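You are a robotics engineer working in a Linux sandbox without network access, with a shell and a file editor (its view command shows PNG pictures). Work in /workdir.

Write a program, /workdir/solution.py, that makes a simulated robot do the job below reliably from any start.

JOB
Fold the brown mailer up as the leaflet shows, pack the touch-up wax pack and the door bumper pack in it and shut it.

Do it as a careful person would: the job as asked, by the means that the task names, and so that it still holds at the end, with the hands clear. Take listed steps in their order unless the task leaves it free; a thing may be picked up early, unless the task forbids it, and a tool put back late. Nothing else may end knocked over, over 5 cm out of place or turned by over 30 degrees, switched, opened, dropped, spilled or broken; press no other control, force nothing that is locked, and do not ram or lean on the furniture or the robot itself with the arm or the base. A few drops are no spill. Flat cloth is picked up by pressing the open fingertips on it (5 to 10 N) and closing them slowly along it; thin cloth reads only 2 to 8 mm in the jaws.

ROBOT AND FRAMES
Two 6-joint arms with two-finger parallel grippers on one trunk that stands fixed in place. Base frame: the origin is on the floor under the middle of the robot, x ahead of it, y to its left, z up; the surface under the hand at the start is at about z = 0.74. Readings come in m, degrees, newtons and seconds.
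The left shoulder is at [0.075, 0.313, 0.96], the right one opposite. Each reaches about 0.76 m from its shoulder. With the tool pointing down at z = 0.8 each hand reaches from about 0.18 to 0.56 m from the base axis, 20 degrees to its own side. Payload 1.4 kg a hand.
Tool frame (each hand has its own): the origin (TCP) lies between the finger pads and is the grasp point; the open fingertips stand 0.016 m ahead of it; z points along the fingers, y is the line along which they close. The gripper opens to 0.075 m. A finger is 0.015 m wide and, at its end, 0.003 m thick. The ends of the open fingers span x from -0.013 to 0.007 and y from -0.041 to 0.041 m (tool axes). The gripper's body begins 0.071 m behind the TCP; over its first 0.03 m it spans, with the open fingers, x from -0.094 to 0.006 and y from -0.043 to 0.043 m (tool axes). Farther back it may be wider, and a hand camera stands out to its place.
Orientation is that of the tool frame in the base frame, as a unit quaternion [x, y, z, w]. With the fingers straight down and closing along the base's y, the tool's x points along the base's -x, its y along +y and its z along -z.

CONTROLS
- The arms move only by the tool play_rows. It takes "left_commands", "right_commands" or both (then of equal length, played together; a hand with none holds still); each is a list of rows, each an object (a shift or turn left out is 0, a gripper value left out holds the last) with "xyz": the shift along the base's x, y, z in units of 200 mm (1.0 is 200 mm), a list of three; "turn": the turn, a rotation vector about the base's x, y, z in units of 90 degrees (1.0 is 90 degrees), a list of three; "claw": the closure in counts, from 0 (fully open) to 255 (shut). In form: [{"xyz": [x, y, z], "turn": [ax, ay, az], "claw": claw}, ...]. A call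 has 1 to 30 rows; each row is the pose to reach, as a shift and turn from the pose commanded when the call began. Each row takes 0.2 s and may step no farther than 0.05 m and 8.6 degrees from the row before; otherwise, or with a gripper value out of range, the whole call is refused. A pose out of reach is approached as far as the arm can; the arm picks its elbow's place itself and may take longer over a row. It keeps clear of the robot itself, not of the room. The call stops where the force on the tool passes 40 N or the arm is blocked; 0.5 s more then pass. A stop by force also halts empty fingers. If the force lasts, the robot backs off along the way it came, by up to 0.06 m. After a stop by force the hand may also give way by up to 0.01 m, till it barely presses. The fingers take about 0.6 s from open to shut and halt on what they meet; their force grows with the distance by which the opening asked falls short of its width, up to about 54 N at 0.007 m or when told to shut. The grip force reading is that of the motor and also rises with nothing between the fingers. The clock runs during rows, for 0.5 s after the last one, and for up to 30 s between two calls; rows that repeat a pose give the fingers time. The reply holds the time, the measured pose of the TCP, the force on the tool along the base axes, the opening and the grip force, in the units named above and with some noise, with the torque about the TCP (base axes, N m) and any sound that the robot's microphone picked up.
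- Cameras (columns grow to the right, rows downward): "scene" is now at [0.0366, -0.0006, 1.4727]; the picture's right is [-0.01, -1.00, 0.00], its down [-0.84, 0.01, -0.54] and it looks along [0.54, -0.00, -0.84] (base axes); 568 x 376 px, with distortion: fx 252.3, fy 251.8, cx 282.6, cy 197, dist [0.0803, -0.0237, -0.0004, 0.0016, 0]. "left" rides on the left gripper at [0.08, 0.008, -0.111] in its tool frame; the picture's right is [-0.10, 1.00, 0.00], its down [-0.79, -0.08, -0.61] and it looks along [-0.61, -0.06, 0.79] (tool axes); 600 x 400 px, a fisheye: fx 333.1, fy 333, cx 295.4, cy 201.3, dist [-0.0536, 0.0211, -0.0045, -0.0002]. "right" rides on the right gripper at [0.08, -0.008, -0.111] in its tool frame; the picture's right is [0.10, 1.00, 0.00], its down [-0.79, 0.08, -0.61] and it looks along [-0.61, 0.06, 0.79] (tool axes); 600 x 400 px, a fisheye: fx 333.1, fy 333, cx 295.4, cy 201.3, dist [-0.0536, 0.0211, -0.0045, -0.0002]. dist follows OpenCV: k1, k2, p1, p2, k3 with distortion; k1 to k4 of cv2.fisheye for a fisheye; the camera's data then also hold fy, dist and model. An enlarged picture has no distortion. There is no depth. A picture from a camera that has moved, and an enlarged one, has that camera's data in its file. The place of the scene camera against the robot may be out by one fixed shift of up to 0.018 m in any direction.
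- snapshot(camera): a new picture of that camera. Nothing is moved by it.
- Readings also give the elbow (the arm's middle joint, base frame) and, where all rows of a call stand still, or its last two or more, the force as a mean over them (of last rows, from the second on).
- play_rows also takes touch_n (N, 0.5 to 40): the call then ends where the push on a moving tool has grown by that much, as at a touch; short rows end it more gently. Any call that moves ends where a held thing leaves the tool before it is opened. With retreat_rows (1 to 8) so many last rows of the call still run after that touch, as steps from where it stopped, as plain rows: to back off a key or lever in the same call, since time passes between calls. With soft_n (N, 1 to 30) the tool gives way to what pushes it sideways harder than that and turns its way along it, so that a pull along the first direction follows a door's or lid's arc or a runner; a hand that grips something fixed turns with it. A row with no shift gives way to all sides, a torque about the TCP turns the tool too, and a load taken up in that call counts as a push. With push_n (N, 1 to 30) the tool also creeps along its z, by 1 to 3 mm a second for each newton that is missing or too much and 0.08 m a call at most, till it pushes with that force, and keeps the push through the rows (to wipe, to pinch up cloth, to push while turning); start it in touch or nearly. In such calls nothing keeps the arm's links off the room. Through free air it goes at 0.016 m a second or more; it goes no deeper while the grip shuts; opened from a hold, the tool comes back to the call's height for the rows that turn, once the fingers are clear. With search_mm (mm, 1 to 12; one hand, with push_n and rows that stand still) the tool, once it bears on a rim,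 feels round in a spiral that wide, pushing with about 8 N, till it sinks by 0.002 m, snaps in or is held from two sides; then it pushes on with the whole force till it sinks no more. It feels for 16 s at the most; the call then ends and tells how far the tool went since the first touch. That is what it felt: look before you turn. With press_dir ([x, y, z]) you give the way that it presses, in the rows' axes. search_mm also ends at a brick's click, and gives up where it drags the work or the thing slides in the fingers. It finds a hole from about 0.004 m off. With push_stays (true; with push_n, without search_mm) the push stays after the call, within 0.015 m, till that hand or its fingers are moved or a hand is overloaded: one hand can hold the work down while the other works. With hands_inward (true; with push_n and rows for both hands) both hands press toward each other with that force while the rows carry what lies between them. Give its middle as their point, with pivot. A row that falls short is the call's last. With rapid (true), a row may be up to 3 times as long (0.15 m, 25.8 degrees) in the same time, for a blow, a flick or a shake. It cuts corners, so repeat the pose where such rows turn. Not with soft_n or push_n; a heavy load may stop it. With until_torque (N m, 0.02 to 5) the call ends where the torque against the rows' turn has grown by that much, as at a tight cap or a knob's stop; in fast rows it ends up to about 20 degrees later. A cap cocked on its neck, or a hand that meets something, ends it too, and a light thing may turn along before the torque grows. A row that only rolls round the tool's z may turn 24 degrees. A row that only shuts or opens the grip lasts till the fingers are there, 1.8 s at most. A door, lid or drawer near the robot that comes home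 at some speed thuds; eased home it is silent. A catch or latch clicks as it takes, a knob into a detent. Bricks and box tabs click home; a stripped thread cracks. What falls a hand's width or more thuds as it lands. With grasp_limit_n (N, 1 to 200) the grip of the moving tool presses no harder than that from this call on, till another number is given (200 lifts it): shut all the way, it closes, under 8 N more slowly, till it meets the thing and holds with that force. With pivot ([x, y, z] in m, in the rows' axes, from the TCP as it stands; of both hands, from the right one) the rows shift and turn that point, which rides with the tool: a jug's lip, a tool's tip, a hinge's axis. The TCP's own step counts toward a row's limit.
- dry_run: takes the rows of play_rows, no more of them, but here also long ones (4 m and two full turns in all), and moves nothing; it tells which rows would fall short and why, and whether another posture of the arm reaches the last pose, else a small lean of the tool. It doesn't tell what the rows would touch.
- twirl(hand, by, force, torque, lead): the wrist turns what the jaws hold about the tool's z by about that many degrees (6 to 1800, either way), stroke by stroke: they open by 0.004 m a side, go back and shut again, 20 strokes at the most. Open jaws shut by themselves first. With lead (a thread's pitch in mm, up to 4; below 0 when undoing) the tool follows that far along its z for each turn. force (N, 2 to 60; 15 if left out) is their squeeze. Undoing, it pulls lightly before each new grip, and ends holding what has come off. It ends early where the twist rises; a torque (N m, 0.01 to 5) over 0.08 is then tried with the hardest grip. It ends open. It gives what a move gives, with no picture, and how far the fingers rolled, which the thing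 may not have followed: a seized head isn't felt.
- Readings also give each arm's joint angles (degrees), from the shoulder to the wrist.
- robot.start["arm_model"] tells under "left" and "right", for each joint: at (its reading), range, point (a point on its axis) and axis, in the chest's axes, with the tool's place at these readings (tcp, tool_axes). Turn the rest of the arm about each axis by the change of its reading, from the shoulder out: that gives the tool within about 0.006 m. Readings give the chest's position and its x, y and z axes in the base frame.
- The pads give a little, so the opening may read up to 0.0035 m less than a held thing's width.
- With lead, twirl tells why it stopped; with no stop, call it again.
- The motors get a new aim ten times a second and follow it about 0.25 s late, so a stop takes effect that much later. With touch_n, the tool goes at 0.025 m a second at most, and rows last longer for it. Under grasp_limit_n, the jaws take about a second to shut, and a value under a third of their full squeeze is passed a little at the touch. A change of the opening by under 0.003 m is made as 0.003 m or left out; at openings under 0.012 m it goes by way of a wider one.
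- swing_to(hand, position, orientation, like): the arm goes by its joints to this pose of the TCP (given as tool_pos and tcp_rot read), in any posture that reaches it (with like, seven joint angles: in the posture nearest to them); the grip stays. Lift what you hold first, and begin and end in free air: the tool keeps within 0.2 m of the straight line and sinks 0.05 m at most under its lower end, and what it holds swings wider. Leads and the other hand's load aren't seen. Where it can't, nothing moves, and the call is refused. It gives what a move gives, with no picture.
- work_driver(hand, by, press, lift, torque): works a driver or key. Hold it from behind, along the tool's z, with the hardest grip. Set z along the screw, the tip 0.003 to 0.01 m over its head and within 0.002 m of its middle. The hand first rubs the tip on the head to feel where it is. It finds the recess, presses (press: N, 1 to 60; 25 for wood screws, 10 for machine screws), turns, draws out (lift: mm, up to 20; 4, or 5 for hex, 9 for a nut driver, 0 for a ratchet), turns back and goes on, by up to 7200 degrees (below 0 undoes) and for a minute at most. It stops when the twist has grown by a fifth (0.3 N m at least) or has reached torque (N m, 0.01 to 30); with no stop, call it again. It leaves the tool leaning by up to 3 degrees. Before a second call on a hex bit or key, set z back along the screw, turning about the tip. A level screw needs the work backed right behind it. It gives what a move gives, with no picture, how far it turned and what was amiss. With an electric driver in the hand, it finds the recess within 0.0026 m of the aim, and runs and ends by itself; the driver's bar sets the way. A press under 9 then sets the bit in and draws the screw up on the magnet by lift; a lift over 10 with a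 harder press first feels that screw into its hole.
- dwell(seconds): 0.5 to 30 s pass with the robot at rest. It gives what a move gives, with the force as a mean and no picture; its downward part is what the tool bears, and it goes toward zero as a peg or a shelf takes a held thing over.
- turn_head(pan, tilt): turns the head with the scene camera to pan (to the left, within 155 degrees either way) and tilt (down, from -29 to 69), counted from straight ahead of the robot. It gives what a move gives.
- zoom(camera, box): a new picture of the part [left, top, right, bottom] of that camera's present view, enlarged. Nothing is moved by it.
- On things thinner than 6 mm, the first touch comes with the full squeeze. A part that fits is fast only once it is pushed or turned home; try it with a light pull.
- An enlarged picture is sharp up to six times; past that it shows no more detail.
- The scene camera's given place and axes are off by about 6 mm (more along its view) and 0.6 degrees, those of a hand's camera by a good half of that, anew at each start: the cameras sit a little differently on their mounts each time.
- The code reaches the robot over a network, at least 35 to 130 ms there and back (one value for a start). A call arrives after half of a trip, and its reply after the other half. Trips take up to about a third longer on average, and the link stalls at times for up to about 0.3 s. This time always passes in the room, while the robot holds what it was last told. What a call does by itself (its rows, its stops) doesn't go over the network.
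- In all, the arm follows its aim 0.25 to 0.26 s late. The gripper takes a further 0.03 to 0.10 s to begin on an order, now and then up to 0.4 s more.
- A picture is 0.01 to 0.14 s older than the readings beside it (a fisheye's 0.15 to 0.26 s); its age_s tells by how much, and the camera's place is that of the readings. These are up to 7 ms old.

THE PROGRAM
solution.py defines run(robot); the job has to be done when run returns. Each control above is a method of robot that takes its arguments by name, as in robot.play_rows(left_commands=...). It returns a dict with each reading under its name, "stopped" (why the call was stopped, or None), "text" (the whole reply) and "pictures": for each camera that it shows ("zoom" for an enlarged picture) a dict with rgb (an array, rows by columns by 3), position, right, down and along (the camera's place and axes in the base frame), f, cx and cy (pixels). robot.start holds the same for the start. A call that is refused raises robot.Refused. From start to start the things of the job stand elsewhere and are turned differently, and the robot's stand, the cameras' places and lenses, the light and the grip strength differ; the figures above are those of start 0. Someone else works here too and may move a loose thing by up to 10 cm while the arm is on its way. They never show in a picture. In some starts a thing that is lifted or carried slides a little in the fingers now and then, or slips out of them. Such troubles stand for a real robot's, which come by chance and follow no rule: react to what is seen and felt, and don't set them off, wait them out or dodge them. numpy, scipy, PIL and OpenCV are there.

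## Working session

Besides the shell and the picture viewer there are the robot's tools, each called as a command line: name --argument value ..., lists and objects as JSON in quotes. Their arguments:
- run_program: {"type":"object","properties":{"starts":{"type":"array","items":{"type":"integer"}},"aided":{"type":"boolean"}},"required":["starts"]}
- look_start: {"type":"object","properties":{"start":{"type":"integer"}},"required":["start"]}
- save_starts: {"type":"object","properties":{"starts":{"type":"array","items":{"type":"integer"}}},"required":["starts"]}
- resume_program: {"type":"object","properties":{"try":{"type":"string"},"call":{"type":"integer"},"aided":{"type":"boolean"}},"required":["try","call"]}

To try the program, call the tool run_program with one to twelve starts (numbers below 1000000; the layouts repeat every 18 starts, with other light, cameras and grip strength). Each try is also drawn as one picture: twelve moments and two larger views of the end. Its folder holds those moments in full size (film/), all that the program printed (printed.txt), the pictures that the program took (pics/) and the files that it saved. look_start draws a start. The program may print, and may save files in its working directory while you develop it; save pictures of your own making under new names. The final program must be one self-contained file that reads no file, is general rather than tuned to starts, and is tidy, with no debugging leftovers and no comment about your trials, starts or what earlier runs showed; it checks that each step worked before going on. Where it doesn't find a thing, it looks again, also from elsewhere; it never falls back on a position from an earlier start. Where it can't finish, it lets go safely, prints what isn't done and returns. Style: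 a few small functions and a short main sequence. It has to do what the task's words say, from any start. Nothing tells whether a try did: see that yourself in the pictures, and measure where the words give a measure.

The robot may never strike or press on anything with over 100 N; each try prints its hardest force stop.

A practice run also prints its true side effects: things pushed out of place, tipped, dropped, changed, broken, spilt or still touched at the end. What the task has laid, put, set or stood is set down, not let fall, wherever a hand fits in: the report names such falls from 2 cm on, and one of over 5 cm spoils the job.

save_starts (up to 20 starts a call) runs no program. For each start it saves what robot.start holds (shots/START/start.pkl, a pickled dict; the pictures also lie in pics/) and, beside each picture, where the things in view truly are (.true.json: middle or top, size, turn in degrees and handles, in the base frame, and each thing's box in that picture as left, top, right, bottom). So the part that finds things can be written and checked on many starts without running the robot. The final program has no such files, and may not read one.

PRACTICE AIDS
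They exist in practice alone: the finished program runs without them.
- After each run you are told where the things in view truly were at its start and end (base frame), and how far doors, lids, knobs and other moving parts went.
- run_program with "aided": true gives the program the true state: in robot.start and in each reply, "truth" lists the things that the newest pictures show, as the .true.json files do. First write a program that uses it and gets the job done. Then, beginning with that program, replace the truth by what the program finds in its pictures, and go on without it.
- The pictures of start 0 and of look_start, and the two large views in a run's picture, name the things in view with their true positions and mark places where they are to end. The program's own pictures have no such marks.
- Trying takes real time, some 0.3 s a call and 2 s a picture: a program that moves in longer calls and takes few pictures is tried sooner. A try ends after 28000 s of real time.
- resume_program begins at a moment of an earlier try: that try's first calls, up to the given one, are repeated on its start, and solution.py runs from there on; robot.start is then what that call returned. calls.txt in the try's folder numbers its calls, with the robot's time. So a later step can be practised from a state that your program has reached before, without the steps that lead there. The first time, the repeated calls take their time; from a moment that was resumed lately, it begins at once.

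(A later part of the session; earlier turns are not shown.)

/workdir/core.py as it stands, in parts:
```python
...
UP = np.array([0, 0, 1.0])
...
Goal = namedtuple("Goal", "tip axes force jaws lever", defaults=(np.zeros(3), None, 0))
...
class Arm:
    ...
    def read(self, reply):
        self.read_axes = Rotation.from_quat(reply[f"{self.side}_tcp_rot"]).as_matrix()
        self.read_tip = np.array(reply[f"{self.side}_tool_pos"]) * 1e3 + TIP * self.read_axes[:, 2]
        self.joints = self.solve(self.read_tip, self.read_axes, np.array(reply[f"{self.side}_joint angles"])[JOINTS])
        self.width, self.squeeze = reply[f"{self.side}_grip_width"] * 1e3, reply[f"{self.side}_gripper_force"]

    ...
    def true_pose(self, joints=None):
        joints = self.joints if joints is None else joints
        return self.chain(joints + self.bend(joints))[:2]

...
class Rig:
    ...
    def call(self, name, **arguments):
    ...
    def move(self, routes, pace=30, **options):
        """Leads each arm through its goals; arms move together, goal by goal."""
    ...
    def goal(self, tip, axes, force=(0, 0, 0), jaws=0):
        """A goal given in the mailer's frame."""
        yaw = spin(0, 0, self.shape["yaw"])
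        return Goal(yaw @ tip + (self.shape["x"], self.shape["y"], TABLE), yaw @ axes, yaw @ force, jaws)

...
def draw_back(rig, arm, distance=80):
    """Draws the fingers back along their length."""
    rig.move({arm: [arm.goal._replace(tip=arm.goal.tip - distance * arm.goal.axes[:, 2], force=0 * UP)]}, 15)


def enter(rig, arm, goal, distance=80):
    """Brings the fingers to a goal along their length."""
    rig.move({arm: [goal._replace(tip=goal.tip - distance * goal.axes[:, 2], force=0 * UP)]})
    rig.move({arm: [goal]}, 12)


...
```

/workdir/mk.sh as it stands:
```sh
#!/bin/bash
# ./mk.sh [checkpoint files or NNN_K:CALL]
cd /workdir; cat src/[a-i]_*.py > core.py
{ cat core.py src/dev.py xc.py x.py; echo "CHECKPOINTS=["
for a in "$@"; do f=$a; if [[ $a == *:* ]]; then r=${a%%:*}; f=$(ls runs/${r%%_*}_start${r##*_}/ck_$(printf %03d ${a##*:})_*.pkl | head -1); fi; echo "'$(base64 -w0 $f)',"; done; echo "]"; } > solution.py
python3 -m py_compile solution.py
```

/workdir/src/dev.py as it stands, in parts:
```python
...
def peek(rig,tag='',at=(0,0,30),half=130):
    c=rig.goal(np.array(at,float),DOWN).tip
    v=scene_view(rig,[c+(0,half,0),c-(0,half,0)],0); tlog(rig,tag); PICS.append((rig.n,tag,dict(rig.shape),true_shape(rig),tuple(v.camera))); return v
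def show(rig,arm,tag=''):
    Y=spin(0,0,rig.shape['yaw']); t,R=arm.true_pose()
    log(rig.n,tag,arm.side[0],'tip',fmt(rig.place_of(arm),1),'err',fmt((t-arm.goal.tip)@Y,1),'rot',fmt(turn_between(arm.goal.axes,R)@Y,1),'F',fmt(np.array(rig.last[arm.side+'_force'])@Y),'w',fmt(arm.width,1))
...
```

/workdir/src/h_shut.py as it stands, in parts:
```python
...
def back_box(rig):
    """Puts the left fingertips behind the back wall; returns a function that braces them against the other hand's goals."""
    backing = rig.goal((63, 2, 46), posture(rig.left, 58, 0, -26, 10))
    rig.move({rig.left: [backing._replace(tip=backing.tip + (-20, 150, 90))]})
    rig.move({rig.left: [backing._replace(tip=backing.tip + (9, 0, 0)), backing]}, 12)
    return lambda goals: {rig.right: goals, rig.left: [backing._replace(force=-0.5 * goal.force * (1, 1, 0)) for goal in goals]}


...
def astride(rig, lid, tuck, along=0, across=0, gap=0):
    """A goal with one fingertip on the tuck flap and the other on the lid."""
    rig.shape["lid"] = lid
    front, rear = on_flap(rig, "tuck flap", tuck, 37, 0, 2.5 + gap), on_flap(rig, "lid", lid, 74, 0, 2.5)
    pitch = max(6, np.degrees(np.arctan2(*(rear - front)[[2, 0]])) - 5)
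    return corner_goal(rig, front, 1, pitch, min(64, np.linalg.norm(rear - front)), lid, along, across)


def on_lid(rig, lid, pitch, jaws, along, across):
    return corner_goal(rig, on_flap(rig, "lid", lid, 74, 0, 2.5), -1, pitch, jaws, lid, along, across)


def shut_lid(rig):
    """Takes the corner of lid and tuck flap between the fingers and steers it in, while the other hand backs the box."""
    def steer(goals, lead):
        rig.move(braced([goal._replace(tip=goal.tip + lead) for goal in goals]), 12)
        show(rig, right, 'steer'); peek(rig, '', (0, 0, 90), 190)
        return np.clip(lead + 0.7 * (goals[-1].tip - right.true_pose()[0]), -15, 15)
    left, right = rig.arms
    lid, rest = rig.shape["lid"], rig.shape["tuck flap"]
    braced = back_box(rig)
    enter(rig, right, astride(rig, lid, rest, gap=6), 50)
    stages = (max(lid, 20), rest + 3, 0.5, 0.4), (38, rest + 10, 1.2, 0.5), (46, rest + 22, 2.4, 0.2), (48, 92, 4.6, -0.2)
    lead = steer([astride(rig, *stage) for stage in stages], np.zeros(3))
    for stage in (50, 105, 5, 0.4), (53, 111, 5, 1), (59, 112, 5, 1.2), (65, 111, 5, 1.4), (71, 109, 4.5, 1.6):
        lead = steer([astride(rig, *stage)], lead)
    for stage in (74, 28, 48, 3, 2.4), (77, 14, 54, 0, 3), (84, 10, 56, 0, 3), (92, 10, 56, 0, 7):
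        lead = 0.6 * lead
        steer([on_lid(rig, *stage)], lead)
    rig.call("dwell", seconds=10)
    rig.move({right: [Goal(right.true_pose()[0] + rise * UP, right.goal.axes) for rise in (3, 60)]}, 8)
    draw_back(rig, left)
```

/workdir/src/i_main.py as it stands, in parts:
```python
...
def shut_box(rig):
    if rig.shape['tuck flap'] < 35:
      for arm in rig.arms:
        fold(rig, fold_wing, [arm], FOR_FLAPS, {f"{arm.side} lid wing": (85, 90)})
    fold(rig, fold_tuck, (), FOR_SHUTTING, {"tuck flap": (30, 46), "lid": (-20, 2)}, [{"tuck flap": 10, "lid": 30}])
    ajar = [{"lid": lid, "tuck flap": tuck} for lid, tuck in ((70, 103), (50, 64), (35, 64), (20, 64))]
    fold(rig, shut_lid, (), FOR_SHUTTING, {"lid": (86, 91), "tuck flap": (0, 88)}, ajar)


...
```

```bash
cd /workdir; for r in runs/107_start{3,4,5,9,14} runs/100_start{8,12} runs/097_start{1,2}; do grep SV $r/log.txt | tail -1 | sed -E 's/lfe.*ri=[0-9./]+//' | cut -c1-120; done; cat sv.py | head -30
```

```text
483 SV 360 7 15 d(-3 -2 +0.5) F=92. B=89.  L=87/91 lw=93. rw=94 T=87 ag 0.20
471 SV 357 7 11 d(-3 -0 -0.1) F=92. B=89.  L=88/91 lw=90. rw=90 T=88 ag 0.23
483 SV 356 4 13 d(-4 -2 -0.3) F=92. B=89.  L=87/91 lw=91. rw=89. T=88 ag 0.24
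518 SV 357 7 13 d(-4 +0 +0.2) F=92. B=89.  L=88/91 lw=91. rw=92. T=87 ag 0.21
485 SV 355 4 13 d(-3 -3 +0.5) F=92. B=89.  L=88/91 lw=93. rw=91. T=88 ag 0.21
551 SV 368 1 15 d(-3 -2 +0.3) F=91. B=90.  L=86/91 lw=91. rw=93. T=87 ag 0.24
490 SV 371 3 15 d(-1 -2 -0.0) F=91. B=89.  L=88. lw=94. rw=88. T=86 ag 0.19
671 SV 371 0 14 d(-3 -2 +0.3) F=91. B=89.  L=88/91 lw=92. rw=90 T=88 ag 0.18
640 SV 368 4 15 d(-3 -3 -0.1) F=92. B=88.  L=88. lw=92. rw=90. T=87 ag 0.19
import glob,pickle,numpy as np,cv2,os
SHORT={'front wall':'F','back wall':'B','left front ear':'lfe','right front ear':'rfe','left back ear':'lbe','right back ear':'rbe','left outer wall':'lo','left wall top':'lt','left inner wall':'li','right outer wall':'ro','right wall top':'rt','right inner wall':'ri','lid':'L','left lid wing':'lw','right lid wing':'rw','tuck flap':'T'}
def load(k): return pickle.load(open(glob.glob('runs/%s_*/sv_%s_*.pkl'%tuple(k.split(':')))[0],'rb'))
def sheet(ims,cols,w,fn='tmp/a.png'):
    h=int(w*ims[0].shape[0]/ims[0].shape[1]); ims=[cv2.resize(i,(w,h),interpolation=cv2.INTER_AREA) for i in ims]
    ims+=[0*ims[0]]*(-len(ims)%cols); cv2.imwrite(fn,np.vstack([np.hstack(ims[i:i+cols]) for i in range(0,len(ims),cols)])[...,::-1])
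def fs(s): return '%.1f %.1f %.1f '%(s['x'],s['y'],s['yaw'])+' '.join('%s=%.0f'%(v,s[k]) for k,v in SHORT.items() if abs(s.get(k,0))>=1)
BOX=dict(F=89,B=89.5,lfe=90,rfe=90,lbe=86,rbe=86,lo=90,lt=80,li=100,ro=90,rt=77,ri=102)
FIX={'036:076':{},'036:105':dict(rw=32),'036:123':dict(B=78),'036:132':dict(B=78),'041:152':{},'044:161':{},'046:186':{},'047:222':dict(rbe=86),'047:258':dict(rbe=86,lbe=86),'048:286':dict(rbe=86,lbe=86),'057:322':dict(rbe=86),'057:351':dict(rbe=86),'058:391':dict(rbe=86),
 '059:431':BOX,'064:441':BOX,'067:465':BOX,'067:489':BOX,'069:503':dict(BOX,T=46),'070:513':dict(BOX,T=46),'071:544':dict(BOX,L=18,T=59),'077:537':dict(BOX,L=37,T=68),'077:549':dict(BOX,L=54,T=56),'078:547':dict(BOX,L=91,T=88),'072:540':dict(BOX,L=24,T=104),'076:571':dict(BOX,L=66,T=105)}
LONG={v:k for k,v in SHORT.items()}
def case(k):
    from core import View,Camera
    d=load(k); v=View(d['picture']); v.camera=Camera(*d['camera']); s=dict(d['shape']); s.update({LONG[a]:b for a,b in FIX.get(k,{}).items()}); return v,s
def overlay(v,s,Z=3,size=(900,840)):
    from core import placed_marks,card_evidence,nearest_peaks,on_table,HIDDEN,FLUTES
    m=placed_marks(s,v.camera.origin); mid,ac,ev,wt=card_evidence(v,m,v.camera,8); o,w=nearest_peaks(ev,2.5)
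    c=v.project(on_table(s,(0,0,80))); im=cv2.resize(v.picture['rgb'],None,fx=Z,fy=Z,interpolation=cv2.INTER_CUBIC)
    for p,h,kd,ww,t in zip(m.points,m.halves,m.kinds,w,wt):
        if t>.05:
            a,b=np.int32((v.project(np.array([p-.5*h,p+.5*h]))+.5)*Z); cv2.line(im,tuple(a),tuple(b),((0,255,255) if kd==FLUTES else (0,255,0)) if ww>.45*t else (255,0,0),2)
    return cv2.getRectSubPix(im,size,(float(c[0]*Z),float(c[1]*Z)))
```

```bash
cd /workdir; python3 - <<'E'
s=open('src/h_shut.py').read()
a=s.index('def shut_lid')
s=s[:a]+'''def shut_lid(rig):
    """Takes the corner of lid and tuck flap between the fingers, steers the flap in and presses the lid home."""
    def steer(goals, lead):
        rig.move(braced([goal._replace(tip=goal.tip + lead) for goal in goals]), 12)
        show(rig, right, 'steer'); peek(rig, '', (0, 0, 90), 190)
        return np.clip(lead + 0.7 * (goals[-1].tip - right.true_pose()[0]), -15, 15)
    left, right = rig.arms
    lid, rest, lead, braced = rig.shape["lid"], rig.shape["tuck flap"], np.zeros(3), back_box(rig)
    pressing = [stage for stage in ((74, 28, 48, 3, 2.4), (77, 14, 54, 0, 3), (84, 10, 56, 0, 3), (92, 10, 56, 0, 7)) if stage[0] > lid - 8]
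    if lid < 72:
        enter(rig, right, astride(rig, lid, rest, gap=6), 50)
        stages = (max(lid, 20), rest + 3, 0.5, 0.4), (38, rest + 10, 1.2, 0.5), (46, rest + 22, 2.4, 0.2), (48, 92, 4.6, -0.2)
        lead = steer([astride(rig, *stage) for stage in stages], lead)
        for stage in (50, 105, 5, 0.4), (53, 111, 5, 1), (59, 112, 5, 1.2), (65, 111, 5, 1.4), (71, 109, 4.5, 1.6):
            lead = steer([astride(rig, *stage)], lead)
    else:
        enter(rig, right, on_lid(rig, lid - 6, 14, 54, 0, 0), 50)
    for stage in pressing:
        lead = 0.6 * lead
        steer([on_lid(rig, *stage)], lead)
    rig.call("dwell", seconds=10)
    rig.move({right: [Goal(right.true_pose()[0] + rise * UP, right.goal.axes) for rise in (3, 60)]}, 8)
    draw_back(rig, left)
'''
open('src/h_shut.py','w').write(s)
s=open('src/i_main.py').read()
s=s.replace('{"lid": (86, 91)','{"lid": (84, 90)')
open('src/i_main.py','w').write(s)
E
./mk.sh
```

```text
(no output)
```

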